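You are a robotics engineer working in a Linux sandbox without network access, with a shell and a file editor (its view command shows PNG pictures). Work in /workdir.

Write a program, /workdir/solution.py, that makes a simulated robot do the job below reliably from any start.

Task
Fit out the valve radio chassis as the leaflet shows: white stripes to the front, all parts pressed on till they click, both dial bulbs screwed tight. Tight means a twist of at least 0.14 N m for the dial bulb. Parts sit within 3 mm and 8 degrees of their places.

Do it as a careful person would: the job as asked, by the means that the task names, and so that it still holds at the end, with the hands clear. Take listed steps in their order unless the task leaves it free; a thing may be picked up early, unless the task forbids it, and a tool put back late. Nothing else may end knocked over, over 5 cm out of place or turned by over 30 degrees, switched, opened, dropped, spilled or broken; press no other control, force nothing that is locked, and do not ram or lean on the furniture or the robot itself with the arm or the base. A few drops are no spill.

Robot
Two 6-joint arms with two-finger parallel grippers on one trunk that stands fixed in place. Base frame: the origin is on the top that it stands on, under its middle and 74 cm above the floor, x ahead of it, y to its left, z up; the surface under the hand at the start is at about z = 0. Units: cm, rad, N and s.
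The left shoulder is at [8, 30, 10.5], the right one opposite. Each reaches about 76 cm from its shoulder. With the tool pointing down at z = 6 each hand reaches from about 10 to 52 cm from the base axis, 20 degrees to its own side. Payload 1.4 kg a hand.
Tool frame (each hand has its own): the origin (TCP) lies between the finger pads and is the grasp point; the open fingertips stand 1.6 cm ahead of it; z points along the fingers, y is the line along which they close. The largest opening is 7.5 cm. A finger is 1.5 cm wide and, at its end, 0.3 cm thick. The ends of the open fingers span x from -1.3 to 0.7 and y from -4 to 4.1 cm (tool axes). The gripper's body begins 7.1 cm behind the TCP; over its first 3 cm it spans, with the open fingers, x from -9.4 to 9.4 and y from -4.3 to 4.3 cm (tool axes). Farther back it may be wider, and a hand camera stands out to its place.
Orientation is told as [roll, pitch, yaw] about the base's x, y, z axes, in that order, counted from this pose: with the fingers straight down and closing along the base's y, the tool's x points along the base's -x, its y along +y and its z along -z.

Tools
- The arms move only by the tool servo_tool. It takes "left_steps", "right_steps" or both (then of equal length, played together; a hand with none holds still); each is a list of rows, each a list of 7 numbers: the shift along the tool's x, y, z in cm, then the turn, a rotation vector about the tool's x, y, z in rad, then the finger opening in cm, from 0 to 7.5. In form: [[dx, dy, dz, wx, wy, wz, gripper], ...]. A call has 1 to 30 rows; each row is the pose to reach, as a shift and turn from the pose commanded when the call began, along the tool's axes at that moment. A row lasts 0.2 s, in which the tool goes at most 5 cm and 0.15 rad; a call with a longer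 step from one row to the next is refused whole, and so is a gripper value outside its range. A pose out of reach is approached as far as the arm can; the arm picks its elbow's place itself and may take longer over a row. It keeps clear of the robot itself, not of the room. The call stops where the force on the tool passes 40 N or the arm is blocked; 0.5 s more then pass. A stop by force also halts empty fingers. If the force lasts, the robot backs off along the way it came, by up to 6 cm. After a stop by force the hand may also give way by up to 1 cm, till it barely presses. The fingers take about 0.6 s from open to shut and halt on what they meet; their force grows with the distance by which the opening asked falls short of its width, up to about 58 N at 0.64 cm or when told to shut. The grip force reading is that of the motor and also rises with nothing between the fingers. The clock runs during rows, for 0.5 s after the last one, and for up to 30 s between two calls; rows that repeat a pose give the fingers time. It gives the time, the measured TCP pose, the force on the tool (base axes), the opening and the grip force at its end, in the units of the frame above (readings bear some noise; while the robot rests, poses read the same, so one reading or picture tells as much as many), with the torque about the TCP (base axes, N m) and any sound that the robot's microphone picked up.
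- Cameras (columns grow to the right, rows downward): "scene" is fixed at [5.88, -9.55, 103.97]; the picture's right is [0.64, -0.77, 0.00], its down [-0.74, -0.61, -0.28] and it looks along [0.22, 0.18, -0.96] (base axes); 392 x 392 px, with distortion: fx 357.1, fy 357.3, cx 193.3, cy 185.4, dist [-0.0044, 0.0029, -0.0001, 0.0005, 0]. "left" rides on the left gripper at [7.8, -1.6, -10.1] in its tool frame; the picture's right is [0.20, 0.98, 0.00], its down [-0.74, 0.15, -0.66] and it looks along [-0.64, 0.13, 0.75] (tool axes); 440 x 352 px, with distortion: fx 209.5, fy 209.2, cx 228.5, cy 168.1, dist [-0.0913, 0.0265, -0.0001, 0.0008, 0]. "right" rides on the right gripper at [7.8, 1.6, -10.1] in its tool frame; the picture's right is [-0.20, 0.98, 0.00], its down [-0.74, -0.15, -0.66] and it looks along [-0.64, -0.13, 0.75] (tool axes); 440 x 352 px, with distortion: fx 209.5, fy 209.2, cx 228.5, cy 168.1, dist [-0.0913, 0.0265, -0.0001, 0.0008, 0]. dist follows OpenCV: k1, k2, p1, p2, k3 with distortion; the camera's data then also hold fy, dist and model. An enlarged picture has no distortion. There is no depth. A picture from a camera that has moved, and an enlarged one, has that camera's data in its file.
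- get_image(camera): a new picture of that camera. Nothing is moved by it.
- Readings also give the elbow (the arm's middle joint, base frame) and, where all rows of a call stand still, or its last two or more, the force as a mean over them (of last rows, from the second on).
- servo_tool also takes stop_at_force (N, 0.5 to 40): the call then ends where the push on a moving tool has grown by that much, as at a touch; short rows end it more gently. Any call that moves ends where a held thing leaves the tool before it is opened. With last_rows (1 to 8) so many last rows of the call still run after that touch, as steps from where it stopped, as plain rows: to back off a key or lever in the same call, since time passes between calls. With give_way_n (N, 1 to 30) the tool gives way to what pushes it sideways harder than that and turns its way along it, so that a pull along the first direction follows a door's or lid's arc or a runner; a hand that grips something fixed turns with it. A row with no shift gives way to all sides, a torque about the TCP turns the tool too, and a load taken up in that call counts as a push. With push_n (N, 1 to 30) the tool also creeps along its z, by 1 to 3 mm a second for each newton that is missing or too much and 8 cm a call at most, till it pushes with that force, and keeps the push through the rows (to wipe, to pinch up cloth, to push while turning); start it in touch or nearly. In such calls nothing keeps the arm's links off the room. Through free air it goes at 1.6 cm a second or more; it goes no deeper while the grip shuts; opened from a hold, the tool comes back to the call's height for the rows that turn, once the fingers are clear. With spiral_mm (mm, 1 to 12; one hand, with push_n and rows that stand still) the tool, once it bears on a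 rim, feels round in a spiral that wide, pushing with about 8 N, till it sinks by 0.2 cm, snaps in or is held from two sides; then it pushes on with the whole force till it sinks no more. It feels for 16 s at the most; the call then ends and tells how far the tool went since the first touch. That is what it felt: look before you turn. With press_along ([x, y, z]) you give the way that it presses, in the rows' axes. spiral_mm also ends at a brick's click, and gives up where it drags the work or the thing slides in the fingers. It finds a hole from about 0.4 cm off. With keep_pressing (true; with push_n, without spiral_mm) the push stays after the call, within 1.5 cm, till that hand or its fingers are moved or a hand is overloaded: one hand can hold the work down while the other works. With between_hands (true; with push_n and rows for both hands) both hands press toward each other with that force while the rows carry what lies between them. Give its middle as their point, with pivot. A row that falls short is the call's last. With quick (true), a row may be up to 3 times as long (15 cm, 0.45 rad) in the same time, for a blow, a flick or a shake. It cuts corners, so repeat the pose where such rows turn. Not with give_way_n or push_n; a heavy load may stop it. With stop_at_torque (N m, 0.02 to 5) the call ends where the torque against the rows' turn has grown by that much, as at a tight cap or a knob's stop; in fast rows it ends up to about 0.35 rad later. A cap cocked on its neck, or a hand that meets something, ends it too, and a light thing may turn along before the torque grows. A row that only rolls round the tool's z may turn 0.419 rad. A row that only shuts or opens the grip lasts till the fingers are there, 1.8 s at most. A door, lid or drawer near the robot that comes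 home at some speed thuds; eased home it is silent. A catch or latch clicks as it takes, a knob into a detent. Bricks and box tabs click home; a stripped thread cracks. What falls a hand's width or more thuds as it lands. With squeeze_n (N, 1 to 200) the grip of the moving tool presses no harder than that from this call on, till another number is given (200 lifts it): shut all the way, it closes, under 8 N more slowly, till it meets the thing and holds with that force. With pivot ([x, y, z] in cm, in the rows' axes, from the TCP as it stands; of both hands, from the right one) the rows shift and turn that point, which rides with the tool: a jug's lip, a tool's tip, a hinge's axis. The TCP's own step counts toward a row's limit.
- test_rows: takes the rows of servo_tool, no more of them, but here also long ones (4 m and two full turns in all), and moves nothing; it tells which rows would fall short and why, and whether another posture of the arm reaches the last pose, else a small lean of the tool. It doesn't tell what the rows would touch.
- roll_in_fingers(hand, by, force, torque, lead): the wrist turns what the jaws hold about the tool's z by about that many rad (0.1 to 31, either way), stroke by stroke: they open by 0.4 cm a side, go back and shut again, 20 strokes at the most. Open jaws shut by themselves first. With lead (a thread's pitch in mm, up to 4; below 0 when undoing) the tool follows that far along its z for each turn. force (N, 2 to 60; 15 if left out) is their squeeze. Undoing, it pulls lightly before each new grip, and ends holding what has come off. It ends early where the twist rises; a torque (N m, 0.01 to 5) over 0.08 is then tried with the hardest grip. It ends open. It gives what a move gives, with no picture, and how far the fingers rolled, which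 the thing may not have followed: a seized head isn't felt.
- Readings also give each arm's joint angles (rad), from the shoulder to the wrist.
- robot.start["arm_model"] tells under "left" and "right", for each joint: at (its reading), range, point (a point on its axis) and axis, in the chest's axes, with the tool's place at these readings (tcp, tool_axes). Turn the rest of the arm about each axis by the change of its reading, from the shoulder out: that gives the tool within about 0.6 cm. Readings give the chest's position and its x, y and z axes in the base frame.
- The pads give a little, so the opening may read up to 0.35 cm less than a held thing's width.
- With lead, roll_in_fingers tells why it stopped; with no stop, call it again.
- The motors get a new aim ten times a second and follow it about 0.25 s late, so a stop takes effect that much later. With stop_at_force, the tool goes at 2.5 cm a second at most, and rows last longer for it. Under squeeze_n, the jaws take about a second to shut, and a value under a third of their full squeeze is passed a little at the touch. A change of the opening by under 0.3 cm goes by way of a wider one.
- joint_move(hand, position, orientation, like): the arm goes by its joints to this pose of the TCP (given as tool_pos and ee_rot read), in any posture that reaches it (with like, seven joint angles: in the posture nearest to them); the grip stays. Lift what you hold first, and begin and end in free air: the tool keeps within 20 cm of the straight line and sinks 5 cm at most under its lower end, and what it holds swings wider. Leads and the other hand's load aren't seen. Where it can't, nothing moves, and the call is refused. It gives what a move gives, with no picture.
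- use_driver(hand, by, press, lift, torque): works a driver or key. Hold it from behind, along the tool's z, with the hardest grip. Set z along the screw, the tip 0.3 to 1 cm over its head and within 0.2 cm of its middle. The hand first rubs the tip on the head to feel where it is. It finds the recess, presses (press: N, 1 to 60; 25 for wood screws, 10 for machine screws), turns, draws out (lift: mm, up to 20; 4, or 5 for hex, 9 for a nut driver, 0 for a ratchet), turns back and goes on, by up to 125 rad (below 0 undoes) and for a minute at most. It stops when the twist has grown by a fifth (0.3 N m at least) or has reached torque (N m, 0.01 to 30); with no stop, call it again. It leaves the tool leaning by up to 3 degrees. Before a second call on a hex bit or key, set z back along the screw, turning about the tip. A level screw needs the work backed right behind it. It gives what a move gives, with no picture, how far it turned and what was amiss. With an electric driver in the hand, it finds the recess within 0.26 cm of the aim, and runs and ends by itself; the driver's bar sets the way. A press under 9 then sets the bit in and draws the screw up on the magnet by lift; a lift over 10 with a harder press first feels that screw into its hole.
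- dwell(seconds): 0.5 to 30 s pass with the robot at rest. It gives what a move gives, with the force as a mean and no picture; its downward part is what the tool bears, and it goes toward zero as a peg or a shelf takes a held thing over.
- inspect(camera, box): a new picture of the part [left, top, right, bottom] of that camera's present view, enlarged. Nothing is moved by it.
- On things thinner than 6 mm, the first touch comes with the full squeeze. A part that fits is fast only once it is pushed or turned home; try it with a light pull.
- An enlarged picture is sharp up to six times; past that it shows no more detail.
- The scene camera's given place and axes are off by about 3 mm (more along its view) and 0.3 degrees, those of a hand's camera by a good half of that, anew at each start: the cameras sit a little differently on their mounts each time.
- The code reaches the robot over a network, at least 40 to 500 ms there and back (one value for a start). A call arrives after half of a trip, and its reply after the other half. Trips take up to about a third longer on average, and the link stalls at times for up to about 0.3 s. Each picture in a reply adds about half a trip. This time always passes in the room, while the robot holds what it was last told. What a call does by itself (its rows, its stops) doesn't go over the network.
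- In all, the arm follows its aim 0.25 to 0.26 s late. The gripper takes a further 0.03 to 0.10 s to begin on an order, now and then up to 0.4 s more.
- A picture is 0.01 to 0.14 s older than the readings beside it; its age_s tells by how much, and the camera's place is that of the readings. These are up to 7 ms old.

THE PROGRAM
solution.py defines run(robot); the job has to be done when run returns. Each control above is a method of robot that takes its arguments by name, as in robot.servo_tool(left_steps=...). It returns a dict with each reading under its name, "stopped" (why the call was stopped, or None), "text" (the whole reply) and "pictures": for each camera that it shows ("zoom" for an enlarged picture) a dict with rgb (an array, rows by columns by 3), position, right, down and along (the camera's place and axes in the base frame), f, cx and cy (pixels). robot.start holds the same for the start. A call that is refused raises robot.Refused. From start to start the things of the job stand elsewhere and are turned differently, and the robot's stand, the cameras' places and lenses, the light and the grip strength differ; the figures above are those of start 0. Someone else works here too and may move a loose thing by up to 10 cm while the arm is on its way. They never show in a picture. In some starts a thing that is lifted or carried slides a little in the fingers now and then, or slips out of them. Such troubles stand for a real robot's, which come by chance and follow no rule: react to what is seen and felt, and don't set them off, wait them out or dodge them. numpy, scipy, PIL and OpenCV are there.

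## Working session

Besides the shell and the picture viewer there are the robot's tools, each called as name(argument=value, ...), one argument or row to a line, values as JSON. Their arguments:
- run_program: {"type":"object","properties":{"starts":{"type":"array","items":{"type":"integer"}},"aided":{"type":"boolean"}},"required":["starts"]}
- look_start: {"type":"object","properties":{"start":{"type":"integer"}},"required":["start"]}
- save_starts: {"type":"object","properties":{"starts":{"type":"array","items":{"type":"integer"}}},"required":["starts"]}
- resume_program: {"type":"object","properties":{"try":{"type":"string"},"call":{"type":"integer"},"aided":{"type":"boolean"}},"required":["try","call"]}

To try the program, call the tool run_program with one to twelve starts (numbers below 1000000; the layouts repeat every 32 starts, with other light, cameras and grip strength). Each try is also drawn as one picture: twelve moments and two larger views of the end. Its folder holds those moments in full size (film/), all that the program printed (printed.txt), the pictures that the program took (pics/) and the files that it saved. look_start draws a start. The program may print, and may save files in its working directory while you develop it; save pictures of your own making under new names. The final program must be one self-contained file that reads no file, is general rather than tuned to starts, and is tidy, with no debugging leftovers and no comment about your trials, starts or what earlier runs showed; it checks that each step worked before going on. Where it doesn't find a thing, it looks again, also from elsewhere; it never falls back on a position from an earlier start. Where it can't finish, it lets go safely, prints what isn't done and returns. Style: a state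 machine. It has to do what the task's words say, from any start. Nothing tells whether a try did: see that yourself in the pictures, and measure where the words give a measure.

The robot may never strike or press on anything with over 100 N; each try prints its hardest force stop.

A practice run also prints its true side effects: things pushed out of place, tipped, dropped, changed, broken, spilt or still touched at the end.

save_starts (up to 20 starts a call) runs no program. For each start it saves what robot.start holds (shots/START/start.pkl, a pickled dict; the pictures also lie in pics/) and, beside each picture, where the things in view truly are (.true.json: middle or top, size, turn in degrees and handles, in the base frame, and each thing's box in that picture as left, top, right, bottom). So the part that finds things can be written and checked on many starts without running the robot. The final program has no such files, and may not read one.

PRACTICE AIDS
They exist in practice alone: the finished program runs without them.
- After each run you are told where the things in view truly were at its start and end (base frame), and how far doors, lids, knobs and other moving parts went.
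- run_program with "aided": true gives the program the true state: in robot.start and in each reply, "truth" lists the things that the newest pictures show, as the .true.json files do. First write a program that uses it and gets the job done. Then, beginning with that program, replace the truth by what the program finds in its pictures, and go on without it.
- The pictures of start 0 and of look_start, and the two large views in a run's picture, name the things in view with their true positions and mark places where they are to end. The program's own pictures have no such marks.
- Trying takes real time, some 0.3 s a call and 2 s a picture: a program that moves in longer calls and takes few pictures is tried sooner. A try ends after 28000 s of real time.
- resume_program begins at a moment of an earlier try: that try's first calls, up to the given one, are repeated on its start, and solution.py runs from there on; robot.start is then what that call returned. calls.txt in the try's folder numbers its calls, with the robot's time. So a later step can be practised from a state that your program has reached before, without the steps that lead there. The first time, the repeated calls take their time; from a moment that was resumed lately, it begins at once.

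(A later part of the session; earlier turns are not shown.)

```bash
cd /workdir && cat src/b_vision.py; cat exp/t53.py exp/t41.py; ls tmp/*.pk | head -50
```

```text
# ---------------------------------------------------------------- shapes
def tone(colour, against=None):
    """The way in colour space in which a face stands out from its neighbour or from any background."""
    if colour is None:
        return np.zeros(3)
    colour = np.array(colour, float)
    if against is not None:
        step = colour - against
    else:
        step = colour - colour.mean() + 0.3 * (colour.mean() - 115)
    return unit(step) if np.linalg.norm(step) > 12 else np.zeros(3)


def hull_planes(points):
    return np.unique(ConvexHull(points).equations.round(5), axis=0)


class Solids:
    """Convex bodies, each given by its planes, that hide things from a camera."""

    def __init__(self, bodies=()):
        self.bodies = list(bodies)
        self.planes = np.vstack(self.bodies) if self.bodies else np.zeros((0, 4))
        self.starts = np.cumsum([0] + [len(b) for b in self.bodies[:-1]])

    def at(self, T):
        back = inv(T)
        return Solids([b @ back for b in self.bodies])

    def __add__(self, other):
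        return Solids(self.bodies + other.bodies)

    def hide(self, eye, points):
        if not self.bodies or not len(points):
            return np.zeros(len(points), bool)
        rays = points - eye
        height = self.planes[:, :3] @ eye + self.planes[:, 3]
        slope = rays @ self.planes[:, :3].T
        slope[np.abs(slope) < 1e-9] = 1e-9
        t = -height / slope
        enter = np.maximum.reduceat(np.where(slope < 0, t, 0.0), self.starts, axis=1)
        leave = np.minimum.reduceat(np.where(slope > 0, t, 1.0), self.starts, axis=1)
        return ((leave - enter) * np.linalg.norm(rays, axis=1)[:, None] > 0.03).any(1)


class Shape:
    """The edges by which a thing is recognised. Each lies between two faces, the first on its left."""

    def __init__(self):
        self.blocks, self.bodies, self.tints = [], [], [np.zeros((0, 9))]

    def add(self, a, b, first, second, colours, sharp, weight=1.0):
        both = colours[0] is not None and colours[1] is not None
        fields = (a, b, first, second, tone(colours[0]), -tone(colours[1]),
                  tone(colours[0], colours[1]) if both else tone(colours[0]) - tone(colours[1]), [float(sharp), weight])
        count = len(np.atleast_2d(a))
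        self.blocks.append(np.hstack([np.broadcast_to(f, (count, np.shape(f)[-1])) for f in fields]))

    def patch(self, corners, colour, ground, weight=1.0, sides=None):
        """A flat mark; its corners run anticlockwise as seen from outside."""
        corners = np.array(corners, float)
        normal = unit(np.cross(corners[1] - corners[0], corners[2] - corners[1]))
        sides = slice(None) if sides is None else list(sides)
        self.add(corners[sides], np.roll(corners, -1, 0)[sides], normal, normal, (colour, ground), True, weight)

    def label(self, x, y, z, length, width, colour, ground, weight=1.0):
        self.patch([(x + i * length / 2, y + j * width / 2, z) for i, j in ((-1, -1), (1, -1), (1, 1), (-1, 1))],
                   colour, ground, weight)

    def disc(self, x, y, z, radius, colour, ground, weight=1.0):
        self.patch(1.013 * radius * circle(16) + (x, y, z), colour, ground, weight)

    def lathe(self, x, y, profile, weight=1.0, sides=32, solid=True):
        """A round body. Profile rows, from below: radius, height, colour from there on, and whether it is a rim."""
        out = circle(sides)
        facing = unit(out + np.roll(out, -1, 0))
        rings = [np.array([x, y, z]) + r * out for r, z, _, _ in profile]
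        normals = [-EZ + 0 * out]
        for (r0, z0, _, _), (r1, z1, _, _) in zip(profile, profile[1:]):
            normals.append(unit((z1 - z0) * facing + (r0 - r1) * EZ))
        normals.append(EZ + 0 * out)
        for k, (r, z, colour, rim) in enumerate(profile):
            if rim is not None and r > 0:
                self.add(rings[k], np.roll(rings[k], -1, 0), normals[k + 1], normals[k],
                         (colour, profile[max(k - 1, 0)][2]), rim, weight)
            if k + 1 < len(profile) and profile[k + 1][1] > z + 1e-3:
                self.add(rings[k], rings[k + 1], np.roll(normals[k + 1], 1, 0), normals[k + 1], (colour, colour), False, weight)
                if solid:
                    corners = [np.array([x, y, h]) + max(s - 0.03, 0.01) * out[::sides // 8]
                               for s, h in ((r, z), profile[k + 1][:2])]
                    self.bodies.append(hull_planes(np.vstack(corners)))

    def box(self, low, high, colour, weight=1.0, foot=True):
        ends = np.array([low, high], float)
        for axis in range(3):
            i, j = (axis + 1) % 3, (axis + 2) % 3
            for u, v in ((0, 0), (0, 1), (1, 0), (1, 1)):
                a, b = ends.copy()
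                a[i] = b[i] = ends[u, i]
                a[j] = b[j] = ends[v, j]
                faces = [(2 * u - 1) * np.eye(3)[i], (2 * v - 1) * np.eye(3)[j]]
                if foot or b[2] > low[2]:
                    self.add(a, b, *faces[::1 if u == v else -1], (colour, colour), True, weight)
        self.bodies.append(box_planes(ends[0] + 0.02, ends[1] - 0.02))

    def tint(self, points, normals, colour):
        """Spots on the surface whose colour is known."""
        self.tints.append(np.hstack(np.broadcast_arrays(np.atleast_2d(points), normals, colour)).astype(float))

    def band(self, radius, heights, colour):
        for z in heights:
            self.tint(radius * circle(10) + z * EZ, circle(10), colour)

    def lid(self, radius, z, colour):
        self.tint(radius * circle(5) + z * EZ, EZ, colour)

    def done(self):
        self.edges, self.solids, self.spots = np.vstack(self.blocks), Solids(self.bodies), np.vstack(self.tints)
        return self

    def outline(self, view, T, blockers, count):
        """About so many visible points on the edges: edge numbers, places along them, tones and weights."""
        eye = apply(inv(T), view.camera[:3, 3])
        e = self.edges
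        towards = unit(eye - e[:, 0:3])
        first, second = (towards * e[:, 6:9]).sum(1), (towards * e[:, 9:12]).sum(1)
        crease = (first > 0.08) & (second > 0.08) & (e[:, 21] > 0)
        index = np.flatnonzero(crease | (first * second < 0))
        (a, depth_a), (b, depth_b) = view.project(apply(T, e[index, 0:3])), view.project(apply(T, e[index, 3:6]))
        near = (np.minimum(depth_a, depth_b) > 1.5) & (np.maximum(a, b) > 0).all(1) & (np.minimum(a, b) < view.size).all(1)
        index, length = index[near], np.minimum(np.linalg.norm(a - b, axis=1), 400)[near]
        length = length * np.minimum(e[index, 22], 1.0)
        reach = np.cumsum(length)
        marks = np.arange(0.5, reach[-1], max(reach[-1] / count, 1.5)) if len(reach) else np.zeros(0)
        slot = np.searchsorted(reach, marks)
        index, along = index[slot], 1 - (reach[slot] - marks) / length[slot]
        local = self.points(index, along)[0]
        seen = view.shows(apply(T, local), 4, blockers)
        seen[seen] = ~self.solids.hide(eye, local[seen])
        index, along = index[seen], along[seen]
        tones = np.where(crease[index, None], e[index, 18:21], np.where(first[index, None] > 0, e[index, 12:15], e[index, 15:18]))
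        return index, along, tones, np.maximum(e[index, 22], 1.0)

    def points(self, index, along):
        a, b = self.edges[index, 0:3], self.edges[index, 3:6]
        return a + along[:, None] * (b - a), unit(b - a)


def box_planes(low, high):
    return np.vstack([np.c_[np.eye(3), -np.array(high, float)], np.c_[-np.eye(3), np.array(low, float)]])


# ---------------------------------------------------------------- pictures
MAT, WOOD = (130, 143, 121), (215, 168, 112)


PALETTE = np.stack(np.meshgrid(*[np.arange(1.5, 256, 4, dtype=np.float32)] * 3, indexing="ij"), -1).reshape(-1, 3)


def colour_density(colour):
    """How likely each shade of the palette is on a surface of this colour: in shadow, in the light, or glossy."""
    colour, density = np.array(colour, float), 0.0
    for share, light, gloss in ((0.35, 0.5, 0), (0.45, 0.95, 0), (0.2, 0.85, 50)):
        mean = np.minimum(light * colour + gloss, 248)
        covariance = 0.16 ** 2 * np.outer(colour, colour) + (9 + 0.5 * gloss) ** 2 + (2.5 + mean.max() / 50) ** 2 * np.eye(3)
        root = np.linalg.inv(np.linalg.cholesky(covariance)).astype(np.float32)
        off = (PALETTE - mean.astype(np.float32)) @ root.T
        density = density + share * np.linalg.det(root) * (1 + np.einsum("ij,ij->i", off, off) / 8) ** -5.5
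    return density


GROUNDS = {colour: colour_density(colour) for colour in (MAT, WOOD)}


@lru_cache(None)
def likeness(colour):
    """For each shade of the palette: how much it speaks for this colour rather than for the ground, from 0 to 1."""
    own = colour_density(colour)
    return (own / (own + 6e-6 + 0.5 * sum(density for other, density in GROUNDS.items() if other != colour))).astype(np.float32)


def shades(pixels):
    r, g, b = np.moveaxis(np.minimum(pixels, 255).astype(np.int32) >> 2, -1, 0)
    return r << 12 | g << 6 | b


def sample(image, pixels):
    pixels = np.asarray(pixels, np.float32)
    return cv2.remap(image, pixels[..., 0], pixels[..., 1], cv2.INTER_LINEAR, borderMode=cv2.BORDER_REPLICATE)


class View:
    """A picture with its lens, the place of its camera and what is known to block its sight."""

    def __init__(self, picture, camera=None, blockers=Solids()):
        self.rgb = np.asarray(picture["rgb"], np.uint8)
        self.size = np.array(self.rgb.shape[1::-1])
        self.focal = np.array([picture["f"], picture.get("fy", picture["f"])])
        self.centre = np.array([picture["cx"], picture["cy"]]) - 0.5
        self.dist = np.array(picture.get("dist", np.zeros(5)), float)
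        if camera is None:
            u, _, v = np.linalg.svd(np.array([picture["right"], picture["down"], picture["along"]]).T)
            camera = pose(u @ v, picture["position"])
        self.camera, self.blockers = camera, blockers
        self.gain = np.ones(3, np.float32)
        self.slopes = self.maps = self.shades = None

    def project(self, points):
        local = (points - self.camera[:3, 3]) @ self.camera[:3, :3]
        flat = local[..., :2] / np.maximum(local[..., 2:], 0.1)
        if self.dist.any():
            k1, k2, p1, p2, k3 = self.dist
            x, y = flat[..., :1], flat[..., 1:]
            r2 = np.minimum(x * x + y * y, 3.0)
            flat = flat * (1 + r2 * (k1 + r2 * (k2 + r2 * k3))) + np.concatenate(
                [2 * p1 * x * y + p2 * (r2 + 2 * x * x), p1 * (r2 + 2 * y * y) + 2 * p2 * x * y], -1)
        return flat * self.focal + self.centre, local[..., 2]

    def shows(self, points, margin=4, blockers=Solids()):
        pixels, depth = self.project(points)
        seen = (depth > 1.5) & (pixels > margin).all(1) & (pixels < self.size - 1 - margin).all(1)
        seen[seen] = ~(self.blockers + blockers).hide(self.camera[:3, 3], points[seen])
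        return seen

    def rays(self, pixels):
        flat = (np.array(pixels, float).reshape(-1, 2) - self.centre) / self.focal
        if self.dist.any():
            flat = cv2.undistortPoints(flat[:, None], np.eye(3), self.dist)[:, 0]
        return unit(np.c_[flat, np.ones(len(flat))]) @ self.camera[:3, :3].T

    def on_level(self, pixels, z):
        rays, eye = self.rays(pixels), self.camera[:3, 3]
        return eye + rays * ((z - eye[2]) / np.minimum(rays[:, 2], -0.02))[:, None]

    def paint(self, colour, where=slice(None)):
        """How much the pixels look like this colour."""
        if self.shades is None:
            self.shades = shades(cv2.GaussianBlur(self.rgb.astype(np.float32), (0, 0), 0.8) * self.gain)
        return likeness(tuple(int(c) for c in colour))[self.shades[where]]

    def facing(self, spots, poses):
        eyes = apply(inv(poses), self.camera[:3, 3])
        return (unit(eyes - spots[:, :3]) * spots[:, 3:6]).sum(-1)

    def spot_matches(self, spots, poses, blockers=None):
        """For each pose and spot: how well its colour is met (0 to 1), and how squarely it is seen."""
        points, facing = apply(poses, spots[:, :3]), self.facing(spots, poses)
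        pixels, depth = self.project(points)
        seen = (facing > 0.2) & (depth > 1.5) & (pixels > 0).all(-1) & (pixels < self.size - 1).all(-1)
        if blockers is not None:
            seen[seen] = self.shows(points[seen], 0, blockers)
        x, y = np.rint(np.where(seen[..., None], pixels, 0)).astype(int).transpose(2, 0, 1)
        matches = np.zeros(seen.shape)
        for colour in np.unique(spots[:, 6:], axis=0):
            k = (spots[:, 6:] == colour).all(1)
            matches[:, k] = self.paint(colour, (y[:, k], x[:, k]))
        return matches, seen * facing

    def gradients(self):
        if self.slopes is None:
            smooth = cv2.GaussianBlur(self.rgb.astype(np.float32), (0, 0), 0.7)
            self.slopes = [cv2.Sobel(smooth, cv2.CV_32F, i, 1 - i, scale=1 / 8) for i in (1, 0)]
        return self.slopes

    def edge_maps(self):
        """How much each pixel looks like an edge, for eight directions."""
        if self.maps is None:
            gx, gy = self.gradients()
            xx, yy, xy = (gx * gx).sum(2), (gy * gy).sum(2), (gx * gy).sum(2)
            a = np.arange(8, dtype=np.float32)[:, None, None] * np.float32(np.pi / 8)
            c, s = np.cos(a), np.sin(a)
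            strength = np.sqrt(np.maximum(c * c * xx + 2 * c * s * xy + s * s * yy, 0))
            strength = np.maximum(strength - 1.5 * np.roll(strength, 4, 0) - 1.0, 0)
            self.maps = strength / (strength + 6)
        return self.maps

    def normals(self, points, tangents):
        """Pixels of edge points and the directions across the edges, towards their first faces."""
        pixels = self.project(points)[0]
        along = unit(self.project(points + 0.01 * tangents)[0] - pixels)
        return pixels, np.stack([along[:, 1], -along[:, 0]], 1)

    def nearest_edges(self, pixels, normals, tones, reach):
        """How far across each point the likeliest edge lies, and how clear it is (0 to 1)."""
        steps = np.arange(-int(reach) - 1, int(reach) + 2)
        where = pixels[:, None] + steps[None, :, None] * normals[:, None]
        gx, gy = (sample(g, where) for g in self.gradients())
        nx, ny = normals[:, None, :1], normals[:, None, 1:]
        across, lengthwise = gx * nx + gy * ny, gx * ny - gy * nx
        size = np.linalg.norm(across, axis=2)
        toned = np.linalg.norm(tones, axis=1)[:, None] > 0.1
        strength = np.where(toned, 0.3 * size + 0.7 * (across * unit(tones)[:, None]).sum(2), size)
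        clear = np.maximum(strength - 0.8 * np.linalg.norm(lengthwise, axis=2) - 0.7, 0)
        clear = (clear / (clear + 5))[:, 1:-1]
        before, here, after = strength[:, :-2], strength[:, 1:-1], strength[:, 2:]
        clear = clear * ((here >= before) & (here > after))
        best = np.argmax(clear * np.exp(-0.5 * (steps[1:-1] / (0.9 * reach)) ** 2), axis=1)
        pick = (np.arange(len(best)), best)
        bulge = np.maximum(2 * here[pick] - before[pick] - after[pick], 1e-6)
        return steps[1:-1][best] + np.clip((after[pick] - before[pick]) / (2 * bulge), -0.5, 0.5), clear[pick]


# ---------------------------------------------------------------- fitting shapes to pictures
def nudged(T, step):
    return pose(rot(step[3:]) @ T[:3, :3], T[:3, 3] + step[:3])


def difference(T, T0):
    return np.r_[T[:3, 3] - T0[:3, 3], rotvec(T[:3, :3] @ T0[:3, :3].T)]


def spread(shift, turn, axes=np.eye(3)):
    """The covariance of a pose whose shifts and turns along these axes have these standard deviations."""
    basis = np.kron(np.eye(2), axes)
    return basis @ np.diag(np.r_[np.ones(3) * shift, np.ones(3) * turn] ** 2) @ basis.T


def lever(arm):
    """How a pose error about one point reads at a point so far away."""
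    L = np.eye(6)
    L[:3, 3:] = np.cross(arm, np.eye(3))
    return L


class Fit:
    def __init__(self, T, information=np.zeros((6, 6)), score=0.0, count=0, surprise=0.0):
        self.T, self.information, self.score, self.count, self.surprise = T, information, score, count, surprise


def fit_shape(shape, T, views, prior, reaches=(8, 5, 3, 2), blockers=Solids(), mean=None, count=500):
    """Draws a shape's edges onto those of the pictures. The score tells what share of them was found."""
    mean = T if mean is None else mean
    stiffness = np.linalg.inv(prior)
    for reach in reaches:
        found, total, seen = [], 0.0, 0
        for view in views:
            index, along, tones, weights = shape.outline(view, T, blockers, count)
            if len(index):
                local, tangents = shape.points(index, along)
                pixels, normals = view.normals(apply(T, local), tangents @ T[:3, :3].T)
                offsets, clear = view.nearest_edges(pixels, normals, tones, reach)
                found.append((view, local, pixels + offsets[:, None] * normals, normals, clear * weights))
                total, seen = total + weights.sum(), seen + len(index)
        if seen < 12:
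            return Fit(T)
        for width in (max(0.6 * reach, 0.8), max(0.35 * reach, 0.6), max(0.2 * reach, 0.5)):
            information, pull, score = np.zeros((6, 6)), np.zeros(6), 0.0
            for view, local, targets, normals, weights in found:
                points = apply(T, local)
                pixels = view.project(points)[0]
                slope = ((view.project(points + 0.001 * np.eye(3)[:, None])[0] - pixels) * normals).sum(2).T * 1000
                rows = np.hstack([slope, np.cross(points - T[:3, 3], slope)])
                gaps = ((targets - pixels) * normals).sum(1)
                trust = weights / (1 + (gaps / width) ** 2) ** 2 / (6 * width ** 2)
                information += rows.T @ (rows * trust[:, None])
                pull += rows.T @ (trust * gaps)
                score += (weights * np.exp(-0.5 * (gaps / 0.9) ** 2)).sum()
            T = nudged(T, np.linalg.solve(information + stiffness, pull - stiffness @ difference(T, mean)))
    off = difference(T, mean)
    return Fit(T, information, score / total, seen, float(np.sqrt(off @ stiffness @ off)))


def best_shifts(shape, T, view, reach, blockers=Solids(), count=300, keep=1):
    """The shifts in the picture, up to so many pixels, at which the shape's outline meets the most edges."""
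    index, along, _, weights = shape.outline(view, T, blockers, count)
    if len(index) < 12:
        return []
    local, tangents = shape.points(index, along)
    pixels, normals = view.normals(apply(T, local), tangents @ T[:3, :3].T)
    direction = np.rint(np.arctan2(normals[:, 1], normals[:, 0]) * 8 / np.pi).astype(int) % 8
    maps, reach = view.edge_maps(), int(reach)
    total = np.zeros((2 * reach + 1, 2 * reach + 1), np.float32)
    for d, (x, y), weight in zip(direction, np.rint(pixels).astype(int), weights):
        x0, y0 = max(x - reach, 0), max(y - reach, 0)
        window = maps[d, y0:y + reach + 1, x0:x + reach + 1]
        top, left = y0 - y + reach, x0 - x + reach
        total[top:top + window.shape[0], left:left + window.shape[1]] += weight * window
    total = cv2.GaussianBlur(total / np.float32(weights.sum()), (0, 0), 1.0)
    ys, xs = np.nonzero(total >= cv2.dilate(total, np.ones((7, 7))))
    order = np.argsort(-total[ys, xs])[:keep]
    middle = pixels.mean(0)
    return [(float(total[y, x]), middle, middle + (x - reach, y - reach)) for y, x in zip(ys[order], xs[order])]


def search_shape(shape, guesses, view, prior, reach, blockers=Solids(), mean=None, level=None, tries=3, count=500):
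    """Fits a shape from the best of many guesses, each slid over the picture (on a level, if one is given)."""
    starts = []
    eye = view.camera[:3, 3]
    for T in guesses:
        for value, old, new in best_shifts(shape, T, view, reach, blockers, keep=2):
            if level is None:
                a, b = view.rays([old, new])
                turn = rot(np.cross(a, b))
                starts.append((value, pose(turn, eye - turn @ eye) @ T))
            else:
                a, b = view.on_level([old, new], level)
                starts.append((value, shifted(T, b - a)))
    starts.sort(key=lambda s: -s[0])
    fits = [fit_shape(shape, T, [view], prior, (6, 4, 3, 2), blockers, mean, count) for _, T in starts[:tries]]
    return max(fits, key=lambda f: f.score, default=Fit(guesses[0]))
exec(open('/workdir/exp/t52.py').read().split("rows=[];free=[]")[0])
from scipy.optimize import least_squares
Q=[];Y=[]
for side,w,path,k in P:
    if 5<k<30: Q+=[(side,path[k]),(side,path[k-1])]; Y+=[-1,1]
    elif k==30: Q+=[(side,path[29]),(side,path[22])]; Y+=[1,1]
Y=np.array(Y); B=[];U=[];PO=[];QQ=[];W=[]
for side,q in Q:
    b=arms[side].balls(q,7.5); pts=arm_chain(side,q)[1]
    loc=(b[:,:3]-ARM_BASE[side])@rot_z(q[0]); B.append(np.c_[loc,b[:,3]]); PO.append(np.linalg.norm(b[:,:2],axis=1)); QQ.append(q); W.append(b[:,:3]-ARM_BASE[side])
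    U.append((loc-(2,0,10.5))@rot_y(q[1]))
B,U,PO,QQ,W=map(np.array,(B,U,PO,QQ,W)); rad=B[0,:,3]
groups=['f0','f1','f2','f3','f4','f5','f6','f7','rail','b9','b10','b11','cam0','cam1','yawm','wrist','fore']
gi=np.array(list(np.repeat([0]*3+[1]*3+[2]*3+[3]*3+[4]*3+[5,5,6,7,6],2))+[8]*9+[9,10,11,12,13,13,14,15]+[16]*4)
def cyl(a,b):
    o=np.stack([a,b],-1); return np.linalg.norm(np.maximum(o,0),axis=-1)+np.minimum(o.max(-1),0)
def box(p,c,h): 
    o=np.abs(p-c)-h; return np.linalg.norm(np.maximum(o,0),axis=-1)+np.minimum(o.max(-1),0)
x0=dict(pole=2.0,fr=5.5,fh=7,px=2,py=8,pz=4,pr=2,pc=0,r1=4,h1=5,sx=1,sz=10,hx=1,hy=1,hz=1,sr=3,ux=0,uhx=.5,uhy=.5,ur=3,**{g:-3 if g in('f0','f1','f2','f3') else 0 for g in groups})
def gaps(x,parts=False):
    p=dict(zip(x0,x)); r=rad+np.array([p[g] for g in groups])[gi]
    o=np.stack([np.hypot(B[...,0],B[...,1])-p['r1'],B[...,2]-p['h1']],-1); base=np.linalg.norm(np.maximum(o,0),axis=-1)+np.minimum(o.max(-1),0)
    g=np.stack([PO-p['pole'],base,cyl(PO-p['fr'],B[...,2]-p['fh']),box(W,(p['pc'],0,0),(abs(p['px']),p['py'],p['pz']))-p['pr'],box(B[...,:3],(p['sx'],0,p['sz']),np.abs((p['hx'],p['hy'],p['hz'])))-p['sr'],box(U,(p['ux'],0,13.2),np.abs((p['uhx'],p['uhy'],13.2)))-p['ur']],-1)-r[:,None]
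    g[:,-4:,1:]=99
    return g if parts else g.reshape(len(g),-1).min(1)
def res(x):
    g=gaps(x); return np.r_[np.where(Y<0,1.5*np.maximum(g+.1,0),np.maximum(.1-g,0)),0.25*(x-list(x0.values()))]
r=least_squares(res,list(x0.values()),max_nfev=40); print({k:float(round(v,2)) for k,v in zip(x0,r.x)})
g=gaps(r.x); print('bad',np.percentile(g[Y<0],[50,90,97,99,100]),'good',np.percentile(g[Y>0],[0,1,3,10,50]))
G=gaps(r.x,True)
for k in np.argsort(-g*(Y<0))[:14]:
    i,j=np.unravel_index(G[k].argmin(),G[k].shape); print(names[i],j,g[k].round(1),B[k,i,:3].round(1),QQ[k].round(2))

print('false alarms')
for k in np.argsort(g*(Y>0))[:8]:
    i,j=np.unravel_index(G[k].argmin(),G[k].shape); print(names[i],j,g[k].round(1),B[k,i,:3].round(1),QQ[k].round(2))
exec(open('/workdir/dev.py').read()); load_src()
KINDS={k.name:k for k in KIT}
class Rb: start=pickle.load(open('/workdir/shots/0/start.pkl','rb'))
arms=[Arm(Rb,s) for s in('left','right')]
def restore(d):
    b=Bench(); b.chassis=d['chassis']; b.surveyed=True; b.furniture=[Thing(FURNITURE[i],T) for i,T in d['furniture']]; b.parts=[Thing(KINDS[k],T) for k,T,_ in d['parts']]; return b
def level(T):
    if abs(T[2,2])<.9: return T@pose(rot_z(np.arctan2(-T[2,1],-T[2,0])))
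    return T
def descr(kind,g):
    G=grips_on(kind).tools[g]; return ('%.0f' if g<len(grips_on(kind).exact) else 'rough%.0f')%(np.degrees(np.arccos(np.clip(-G[2,2],-1,1)))*np.sign(G[2,0]+1e-9))
if __name__=='__main__':
  for n in map(int,sys.argv[1:]):
    b=restore(pickle.load(open(f'tmp/bench{n}.pk','rb'))); rng=np.random.default_rng(n); out=[]; t00=time.process_time()
    for kind,place in [x for s in STEPS for x in s]:
        loose=[p for p in b.parts if p.kind is kind and p.seat is None]
        if not loose: out.append(kind.name+' missing'); continue
        p=loose[0]; seat=b.chassis@pose(p=place); log=''
        if kind.turns==24: p.T=level(p.T)
        if kind.turns==1: p.T=p.T@pose(rot_z(rng.uniform(0,6.3))) if p.T[2,2]>.7 else level(p.T)
        for hop in range(5):
            p.stripe_seen=p.T[2,2]>.7; t=time.process_time()
            rooms={a:Room(b.bulk(p)+o.bulk(o.parking)) for a,o in(arms,arms[::-1])}
            pl=Plan(p,seat,b,rooms); pk=pl.picks()
            if not pk: log+=' FAIL starts %d seats %d'%(len(pl.starts.key),len(pl.seats.key)); break
            a,g=pk[0]; goal,final,plank=pl.goals(a,g)[0]; p.T=goal
            log+=' [%s %s c%.1f%s]'%(a.side[0],descr(kind,g),pl.costs.min(),'' if final else '>%s%.0f,%.0f'%('slot' if plank else '',*goal[:2,3]))
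            if final: break
        p.T=seat; p.seat=1
        if hop or 'FAIL' in log or pl.costs.min()>3.2 or len(sys.argv)==2: out.append(kind.name[:3]+kind.name[-3:]+log)
    print(n,'%.0fs'%(time.process_time()-t00),*out,sep='\n   ' if len(sys.argv)==2 else ' | ',flush=True)
tmp/bench0.pk
tmp/bench1.pk
tmp/bench10.pk
tmp/bench12.pk
tmp/bench13.pk
tmp/bench14.pk
tmp/bench15.pk
tmp/bench16.pk
tmp/bench17.pk
tmp/bench18.pk
tmp/bench2.pk
tmp/bench3.pk
tmp/bench4.pk
tmp/bench5.pk
tmp/bench6.pk
tmp/bench7.pk
tmp/bench8.pk
tmp/bench9.pk
tmp/big12.pk
tmp/big14.pk
tmp/cal0.pk
tmp/cal1.pk
tmp/furn0.pk
tmp/furn1.pk
tmp/furn10.pk
tmp/furn12.pk
tmp/furn13.pk
tmp/furn14.pk
tmp/furn15.pk
tmp/furn16.pk
tmp/furn17.pk
tmp/furn18.pk
tmp/furn2.pk
tmp/furn3.pk
tmp/furn4.pk
tmp/furn5.pk
tmp/furn6.pk
tmp/furn7.pk
tmp/furn8.pk
tmp/furn9.pk
tmp/probes.pk
```

View /workdir/start0/pics/000_scene.png

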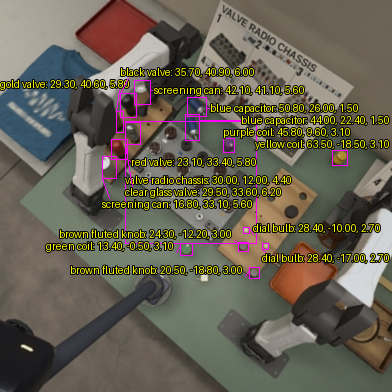

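```bash
cd /workdir && cat exp/t52.py | head -30; python exp/t53.py 2>&1 | head -30; cat dev.py; cat exp/show.py
```

```text
import sys,re; sys.path.insert(0,'/workdir')
import dev; from dev import *
dev.load_src(); from dev import *
P=pickle.load(open('tmp/probes.pk','rb'))
st=pickle.load(open('shots/0/start.pkl','rb'))
class R: start=st
arms={s:Arm(R,s) for s in('left','right')}
def seg(p,a,b):
    s=np.clip(((p-a)*(b-a)).sum(-1)/((b-a)**2).sum(-1),0,1); return np.linalg.norm(p-a-s[...,None]*(b-a),axis=-1)
def feats(side,q,w):
    arm=arms[side]; b=arm.balls(q,w); pts=arm_chain(side,q)[1]; c=b[...,:3]
    return np.stack([np.linalg.norm(c[...,:2],axis=-1)-b[...,3], seg(c,pts[:,:1],pts[:,1:2])-b[...,3], seg(c,pts[:,1:2],pts[:,2:3])-b[...,3]],-1),c
n=2*len(FINGER_BALLS)
names=['finger']*n+['body%d'%i for i in range(len(BODY_BALLS))]+['cam%d'%i for i in range(3)]+['yawm','wrist','f25','f50','f75','elbow']
rows=[];free=[]
for side,w,path,k in P:
    F,c=feats(side,path,w); F[:,-4:,1:]=99
    free.append(F[:k].min(0) if k else F[0]*0+99)
    if k<30 and k>5:
        f=F[k]-(3.5,4.6,3.7); i,j=np.unravel_index(f.argmin(),f.shape); rows.append((names[i],j,w,f.min(),(F[k-1]-(3.5,4.6,3.7)).min(),c[k,i,2]))
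from collections import defaultdict
G=defaultdict(list)
for r in rows: G[r[:2]].append(r[3:])
for k in sorted(G,key=lambda k:(k[1],k[0])): a=np.array(G[k]); print(k,len(a),'first bad',np.percentile(a[:,0],[0,25,50,75,100]).round(1),'z',np.percentile(a[:,2],[0,50,100]).round(0))
free=np.array(free)
for i in range(n-10,len(names)): print(names[i],np.sort(free[:,i],0)[[0,2]].T.ravel().round(1))
{'pole': 0.81, 'fr': 4.83, 'fh': 8.68, 'px': 1.14, 'py': 8.28, 'pz': 4.8, 'pr': 2.52, 'pc': 0.85, 'r1': 4.67, 'h1': 5.02, 'sx': 0.75, 'sz': 10.02, 'hx': 0.75, 'hy': 0.53, 'hz': 0.18, 'sr': 5.09, 'ux': -0.78, 'uhx': -0.12, 'uhy': -0.0, 'ur': 5.63, 'f0': -0.27, 'f1': -3.0, 'f2': -3.0, 'f3': -3.0, 'f4': -0.61, 'f5': -0.64, 'f6': -0.47, 'f7': -0.4, 'rail': -0.52, 'b9': -0.98, 'b10': -0.9, 'b11': -1.96, 'cam0': -1.25, 'cam1': -0.73, 'yawm': -1.04, 'wrist': -0.74, 'fore': 0.27}
bad [-0.189  0.241  0.581  0.872  1.86 ] good [-1.537 -1.094 -0.813 -0.312  0.495]
finger 2 1.9 [23.8 -3.4  9.9] [-1.51  0.02  2.09  1.04 -0.08  0.67]
f25 0 1.8 [31.   0.  28.8] [-1.51  0.43  1.69  0.33 -0.33 -0.68]
f50 0 1.3 [27.1  0.  27.4] [-1.54  0.55  1.72  0.03 -0.48  0.7 ]
finger 0 1.3 [29.3 -9.1 16.4] [-1.38  0.05  1.88  1.01  0.3  -0.21]
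cam0 0 1.1 [29.8 -5.1 11. ] [-1.51  0.45  1.63  0.84 -0.18 -0.37]
cam0 0 1.0 [31.5 -4.8 11.2] [-1.54  0.16  1.94  0.29 -0.16 -0.34]
finger 2 1.0 [ 18.8 -16.6   6.8] [-1.11 -0.16  2.55  0.47  0.95 -1.42]
finger 2 0.9 [31.9 -7.   9.5] [-1.48  0.26  1.62  1.1   0.36  0.58]
finger 0 0.8 [ 24.4 -17.1  11.3] [-1.11 -0.25  2.46  0.66  0.79 -1.15]
finger 2 0.8 [28.8  0.6  4.4] [ 1.53  0.32  2.01  1.05  0.51 -0.42]
finger 2 0.8 [ 26.  -16.4   9.4] [-1.1  -0.14  2.42  0.23  0.89  0.03]
cam0 0 0.8 [30.3  5.8 11.9] [ 1.5   0.43  1.66  0.7  -0.2   0.24]
finger 3 0.8 [9.4 0.2 7.7] [ 0.99 -0.26  2.55  1.1   0.45 -1.29]
finger 3 0.8 [ 5.9 -4.9  6.6] [-0.03  0.12  2.62  1.17  0.96 -1.23]
false alarms
finger 3 -1.5 [ 8.6 -3.8  1.4] [-0.9   0.12  2.34  1.35 -0.13 -0.77]
cam0 5 -1.5 [-1.3  3.7 18.7] [ 1.   -0.7   2.44  1.31 -0.2   0.07]
cam0 3 -1.5 [ 6.6 -4.1  6.8] [-0.97 -0.55  2.61  1.24 -0.83 -1.21]
finger 3 -1.4 [7.5 5.5 1. ] [ 0.63  0.09  2.42  1.09 -0.41  0.38]
finger 2 -1.2 [21.6 17.4  7. ] [ 1.02  0.22  2.28  0.72 -1.    1.42]
finger 2 -1.2 [ 25.3 -16.1   6.9] [-1.09 -0.18  2.57  0.09  0.79 -0.16]
cam0 5 -1.2 [ 6.  -3.6 16.6] [-0.49  0.11  2.44  1.17  0.67  0.15]
finger 2 -1.2 [31.5  0.8  7.9] [ 1.6   0.28  1.9   0.72  0.18 -0.51]
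import json,pickle,glob,os,sys,time
exec(open('/workdir/src/a_geom.py').read())
np.set_printoptions(precision=3,suppress=True,linewidth=190)
from mont import mont
def loadpic(path):
    d=json.load(open(path[:-4]+'.json')); d['rgb']=cv2.imread(path)[:,:,::-1].copy(); return d
def campose(p):
    R=np.array([p['right'],p['down'],p['along']]).T; u,_,v=np.linalg.svd(R); return pose(u@v,p['position'])
def proj(p,X,C=None):
    C=campose(p) if C is None else C
    Y=apply(inv(C),X); x=Y[...,:2]/Y[...,2:]
    if 'dist' in p:
        k1,k2,p1,p2,k3=p['dist']; r2=(x*x).sum(-1,keepdims=True); a,b=x[...,:1],x[...,1:]
        x=x*(1+k1*r2+k2*r2*r2)+np.concatenate([2*p1*a*b+p2*(r2+2*a*a),p1*(r2+2*b*b)+2*p2*a*b],-1)
    return x*[p['f'],p.get('fy',p['f'])]+[p['cx'],p['cy']]
def backproj(p,uv,z,C=None):
    C=campose(p) if C is None else C
    uv=np.array(uv,float).reshape(-1,2)
    K=np.array([[p['f'],0,p['cx']],[0,p.get('fy',p['f']),p['cy']],[0,0,1]])
    x=cv2.undistortPoints(uv[:,None],K,np.array(p.get('dist',[0]*5),float))[:,0]
    d=np.c_[x,np.ones(len(x))]@C[:3,:3].T
    return C[:3,3]+d*((z-C[2,3])/d[:,2])[:,None]
exec(open('/workdir/src/b_vision.py').read())
def overlay(view,items,scale=2,blockers=Solids(),count=900):
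    im=cv2.resize(view.rgb[:,:,::-1],None,fx=scale,fy=scale,interpolation=cv2.INTER_CUBIC)
    for shape,T in items:
        i,a,t,w=shape.outline(view,T,blockers,count)
        if not len(i): continue
        l,tg=shape.points(i,a); px,n=view.normals(apply(T,l),tg@T[:3,:3].T)
        o,c=view.nearest_edges(px,n,t,2)
        for p,oo,cc in zip(px,o,c):
            good=cc>0.15 and abs(oo)<1
            cv2.circle(im,tuple(np.rint(((p+.5)*scale-.5)*16).astype(int)),10,(0,255,0) if good else (0,0,255),-1,cv2.LINE_AA,4)
    return im
def log_pics(run):
    start,log=pickle.load(open(run+'/log.pkl','rb')); last=start; out=[]
    for k,(name,kw,r,cmd) in enumerate(log):
        if 'clock' in r: last=r
        for c,p in r['pictures'].items(): out.append(dict(k=k,cam=kw.get('camera'),zoom=c=='zoom',pic=p,read=last,reply=r))
    return out
def bundle(build,P,free,groups,reaches=(6,4,3,3,2,2),blockers=Solids(),count=700,psig=0.5,lens=False):
    """groups: list of dict(T=,views=[..],prior=cov,mean=); refines shape parameters and poses together."""
    P=dict(P); P0=dict(P); L=np.zeros(5 if lens else 0)
    def setlens(v,L):
        if not lens: return
        if not hasattr(v,'base'): v.base=(v.focal.copy(),v.centre.copy(),v.dist.copy())
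        z=not v.base[2].any()
        v.focal=v.base[0]*(1+L[0]*1e-2*(not z)); v.centre=v.base[1]+(L[1:3] if z else L[3:5])
    for reach in reaches:
        S=build(P); D=[build({**P,k:P[k]+1e-3}) for k in free]
        n=len(free)+len(L); H=np.eye(n)/psig**2; g=np.r_[[(P0[k]-P[k]) for k in free],-L]/psig**2; keep=[]; sc=[]
        for G in groups:
            T=G['T']; St=np.linalg.inv(G['prior']); A=St.copy(); b=-St@difference(T,G['mean']); B=np.zeros((6,n)); C=np.zeros((n,n)); c=np.zeros(n); s=0;tot=1e-9
            for v in G['views']:
                setlens(v,L)
                i,a,t,w=S.outline(v,T,blockers,count)
                if len(i)<10: continue
                l,tg=S.points(i,a); X=apply(T,l); px,nr=v.normals(X,tg@T[:3,:3].T); o,cl=v.nearest_edges(px,nr,t,reach)
                sl=((v.project(X+0.001*np.eye(3)[:,None])[0]-px)*nr).sum(2).T*1000
                Jp=np.hstack([sl,np.cross(X-T[:3,3],sl)])
                Jm=[(((d.points(i,a)[0]-l)@T[:3,:3].T)*sl).sum(1)*1000 for d in D]
                for k in range(len(L)):
                    setlens(v,L+1e-3*np.eye(5)[k]); Jm.append(((v.project(X)[0]-px)*nr).sum(1)*1000)
                setlens(v,L); Jm=np.array(Jm).T
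                wd=max(0.4*reach,0.6); W=cl/(1+(o/wd)**2)**2/(6*wd*wd)
                A+=Jp.T@(Jp*W[:,None]); b+=Jp.T@(W*o); B+=Jp.T@(Jm*W[:,None]); C+=Jm.T@(Jm*W[:,None]); c+=Jm.T@(W*o)
                s+=(cl*np.exp(-.5*(o/.9)**2)).sum(); tot+=len(o)
            Ai=np.linalg.inv(A); H+=C-B.T@Ai@B; g+=c-B.T@Ai@b; keep.append((Ai,B,b)); sc.append(s/tot); G['score']=s/tot; G['info']=A-St
        x=np.linalg.solve(H,g)
        for k,d in zip(free,x): P[k]+=d
        L=L+x[len(free):]
        for G,(Ai,B,b) in zip(groups,keep): G['T']=nudged(G['T'],Ai@(b-B@x))
    sd=np.sqrt(np.diag(np.linalg.inv(H)))
    print('score %.3f'%np.mean(sc),' '.join(f'{k}={P[k]:.3f}({s*100:.1f})' for k,s in zip(free,sd)),L)
    return P
def load_views(run):
    out=[]
    for d in pickle.load(open(run+'/log.pkl','rb')):
        if 'rgb' not in d: continue
        v=View(dict(rgb=d['rgb'],f=d['focal'][0],fy=d['focal'][1],cx=d['centre'][0]+.5,cy=d['centre'][1]+.5,dist=d['dist']),d['camera'],Solids(d['blockers']))
        v.name=d['name']; v.info=d; v.joints=d.get('joints'); out.append(v)
    return out
def ortho(v,T,x0,x1,y0,y1,z,s=20):
    "picture of the plane z of frame T; up is +x, left is +y"
    X,Y=np.meshgrid(np.arange(x1,x0,-1/s),np.arange(y1,y0,-1/s),indexing='ij'); px,d=v.project(apply(T,np.stack([X,Y,z+0*X],-1).reshape(-1,3)))
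    px[d<1]=-9; px=px.reshape(X.shape+(2,)).astype(np.float32)
    im=cv2.remap(v.rgb[:,:,::-1],px[...,0],px[...,1],cv2.INTER_CUBIC)
    for x in range(int(np.ceil(x0/5))*5,int(x1),5): r=min(int((x1-x)*s),len(im)-1); im[r,::4]=(0,255,255); cv2.putText(im,str(x),(0,r),0,.45,(0,255,255),1)
    for y in range(int(np.ceil(y0/5))*5,int(y1),5): c=min(int((y1-y)*s),im.shape[1]-1); im[::4,c]=(0,255,255); cv2.putText(im,str(y),(c,12),0,.45,(0,255,255),1)
    return im
def stream(run):
    f=open(run+'/log.pk','rb')
    while True:
        try: yield pickle.load(f)
        except Exception: return
def toview(d):
    v=View(dict(rgb=cv2.imdecode(d['png'],1),f=d['focal'][0],fy=d['focal'][1],cx=d['centre'][0]+.5,cy=d['centre'][1]+.5,dist=d['dist']),d['camera'],Solids(d['blockers']))
    v.gain=d['gain']; v.info=d; v.name=d['name']; return v
def load_src(names='c_models d_arm e_paths f_bench g_plan'):
    for f in names.split():
        if os.path.exists(f'/workdir/src/{f}.py'): exec(compile(open(f'/workdir/src/{f}.py').read(),f,'exec'),globals())
def start_truth(n,views=()):
    out=[]
    for things in [json.load(open(f))['things'] for f in glob.glob(f'/workdir/shots/{n%32}/pics/*.true.json')]+[v.info.get('truth') or [] for v in views]:
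        for t in things:
            if not any(np.allclose(t['centre'],u['centre'],atol=.3) for u in out): out.append(t)
    return out
"""show.py RUN n n n ... : views with their fits"""
import sys; sys.path.insert(0,'/workdir')
import dev; from dev import *
dev.load_src('c_models'); K={k.name:k.shape for k in dev.KIT+dev.FURNITURE}; K['chassis']=dev.CHASSIS
run=glob.glob('/workdir/runs/'+sys.argv[1]+'*')[0] if not os.path.exists(sys.argv[1]) else sys.argv[1]
raw='raw' in sys.argv; want=[int(a) for a in sys.argv[2:] if a.isdigit()]; ims={}
for d in stream(run):
    if d.get('n') in want and 'png' in d:
        v=toview(d); im=overlay(v,[] if raw else [(K[k],T) for k,T in d['fits']],1.25 if len(want)>4 else 1.5,count=400)
        cv2.putText(im,'%d %s %s'%(d['n'],d['name'],d['side']),(4,14),0,.5,(0,255,255),1); ims[d['n']]=im
ims=[ims[n] for n in want if n in ims]; h,w=ims[0].shape[:2]; ims=[cv2.resize(i,(w,h)) for i in ims]; c=3 if len(ims)>4 else 2
while len(ims)%c: ims.append(ims[0]*0)
cv2.imwrite('/workdir/tmp/s.png',np.vstack([np.hstack(ims[i:i+c]) for i in range(0,len(ims),c)]))
```

```bash
cd /workdir && cat exp/e11.py | head -50; ls runs | tail -8; head -c 1500 runs/020*/printed.txt; head -c 1500 runs/018*/printed.txt
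```

```text
def run(robot):
    robot=Spy(robot); f=Fitter(robot); f.find_chassis(); arm=f.arms[1]
    def test(q,w):
        path=np.linspace(arm.aim,q,31)[1:]; steps=inv(forward(arm.side,arm.aim))@forward(arm.side,path)
        r=robot.test_rows(**{arm.side+'_steps':np.c_[steps[:,:3,3],rotvec(steps[:,:3,:3]),np.full(30,w)].tolist()}); say('open',arm.width,'rows',w,r['text'][:160].replace('\n','|'))
    arm.follow([np.array([1.0,-.3,2.0,1.2,0,0])],rest=2)
    for now in (7.5,2.0):
        arm.grip(now)
        for w in (7.5,2.0):
            test(np.array([1.11,0.3,2.2,1.34,-0.11,0.41]),w); test(np.array([0,-.3,2.7,1.3,0,0]),w)
    arm.follow([np.array([0.6,-.6,2.0,1.2,0,0])],rest=2)
    _read=arm.read
    def read(r): say(r['stopped'],[l for l in r['text'].split('\n') if not l.startswith(('left','chest'))]); return _read(r)
    arm.read=read
    for step in (lambda:arm.follow([np.array([0.6,-.7,2.75,1.3,0,0])],.5,rest=2),lambda:arm.grip(2.0),lambda:arm.follow([np.array([0.6,-.7,2.55,1.3,0,0])],.5,rest=2),arm.renew_aim,lambda:arm.grip(7.5)):
        try: step()
        except Mishap as e: say('mishap',e)
        say('aim',arm.aim,'q',arm.joints)
017_start0
017_start5
018_start0
019_start0
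019_start1
019_start2
019_start3
020_start0
```

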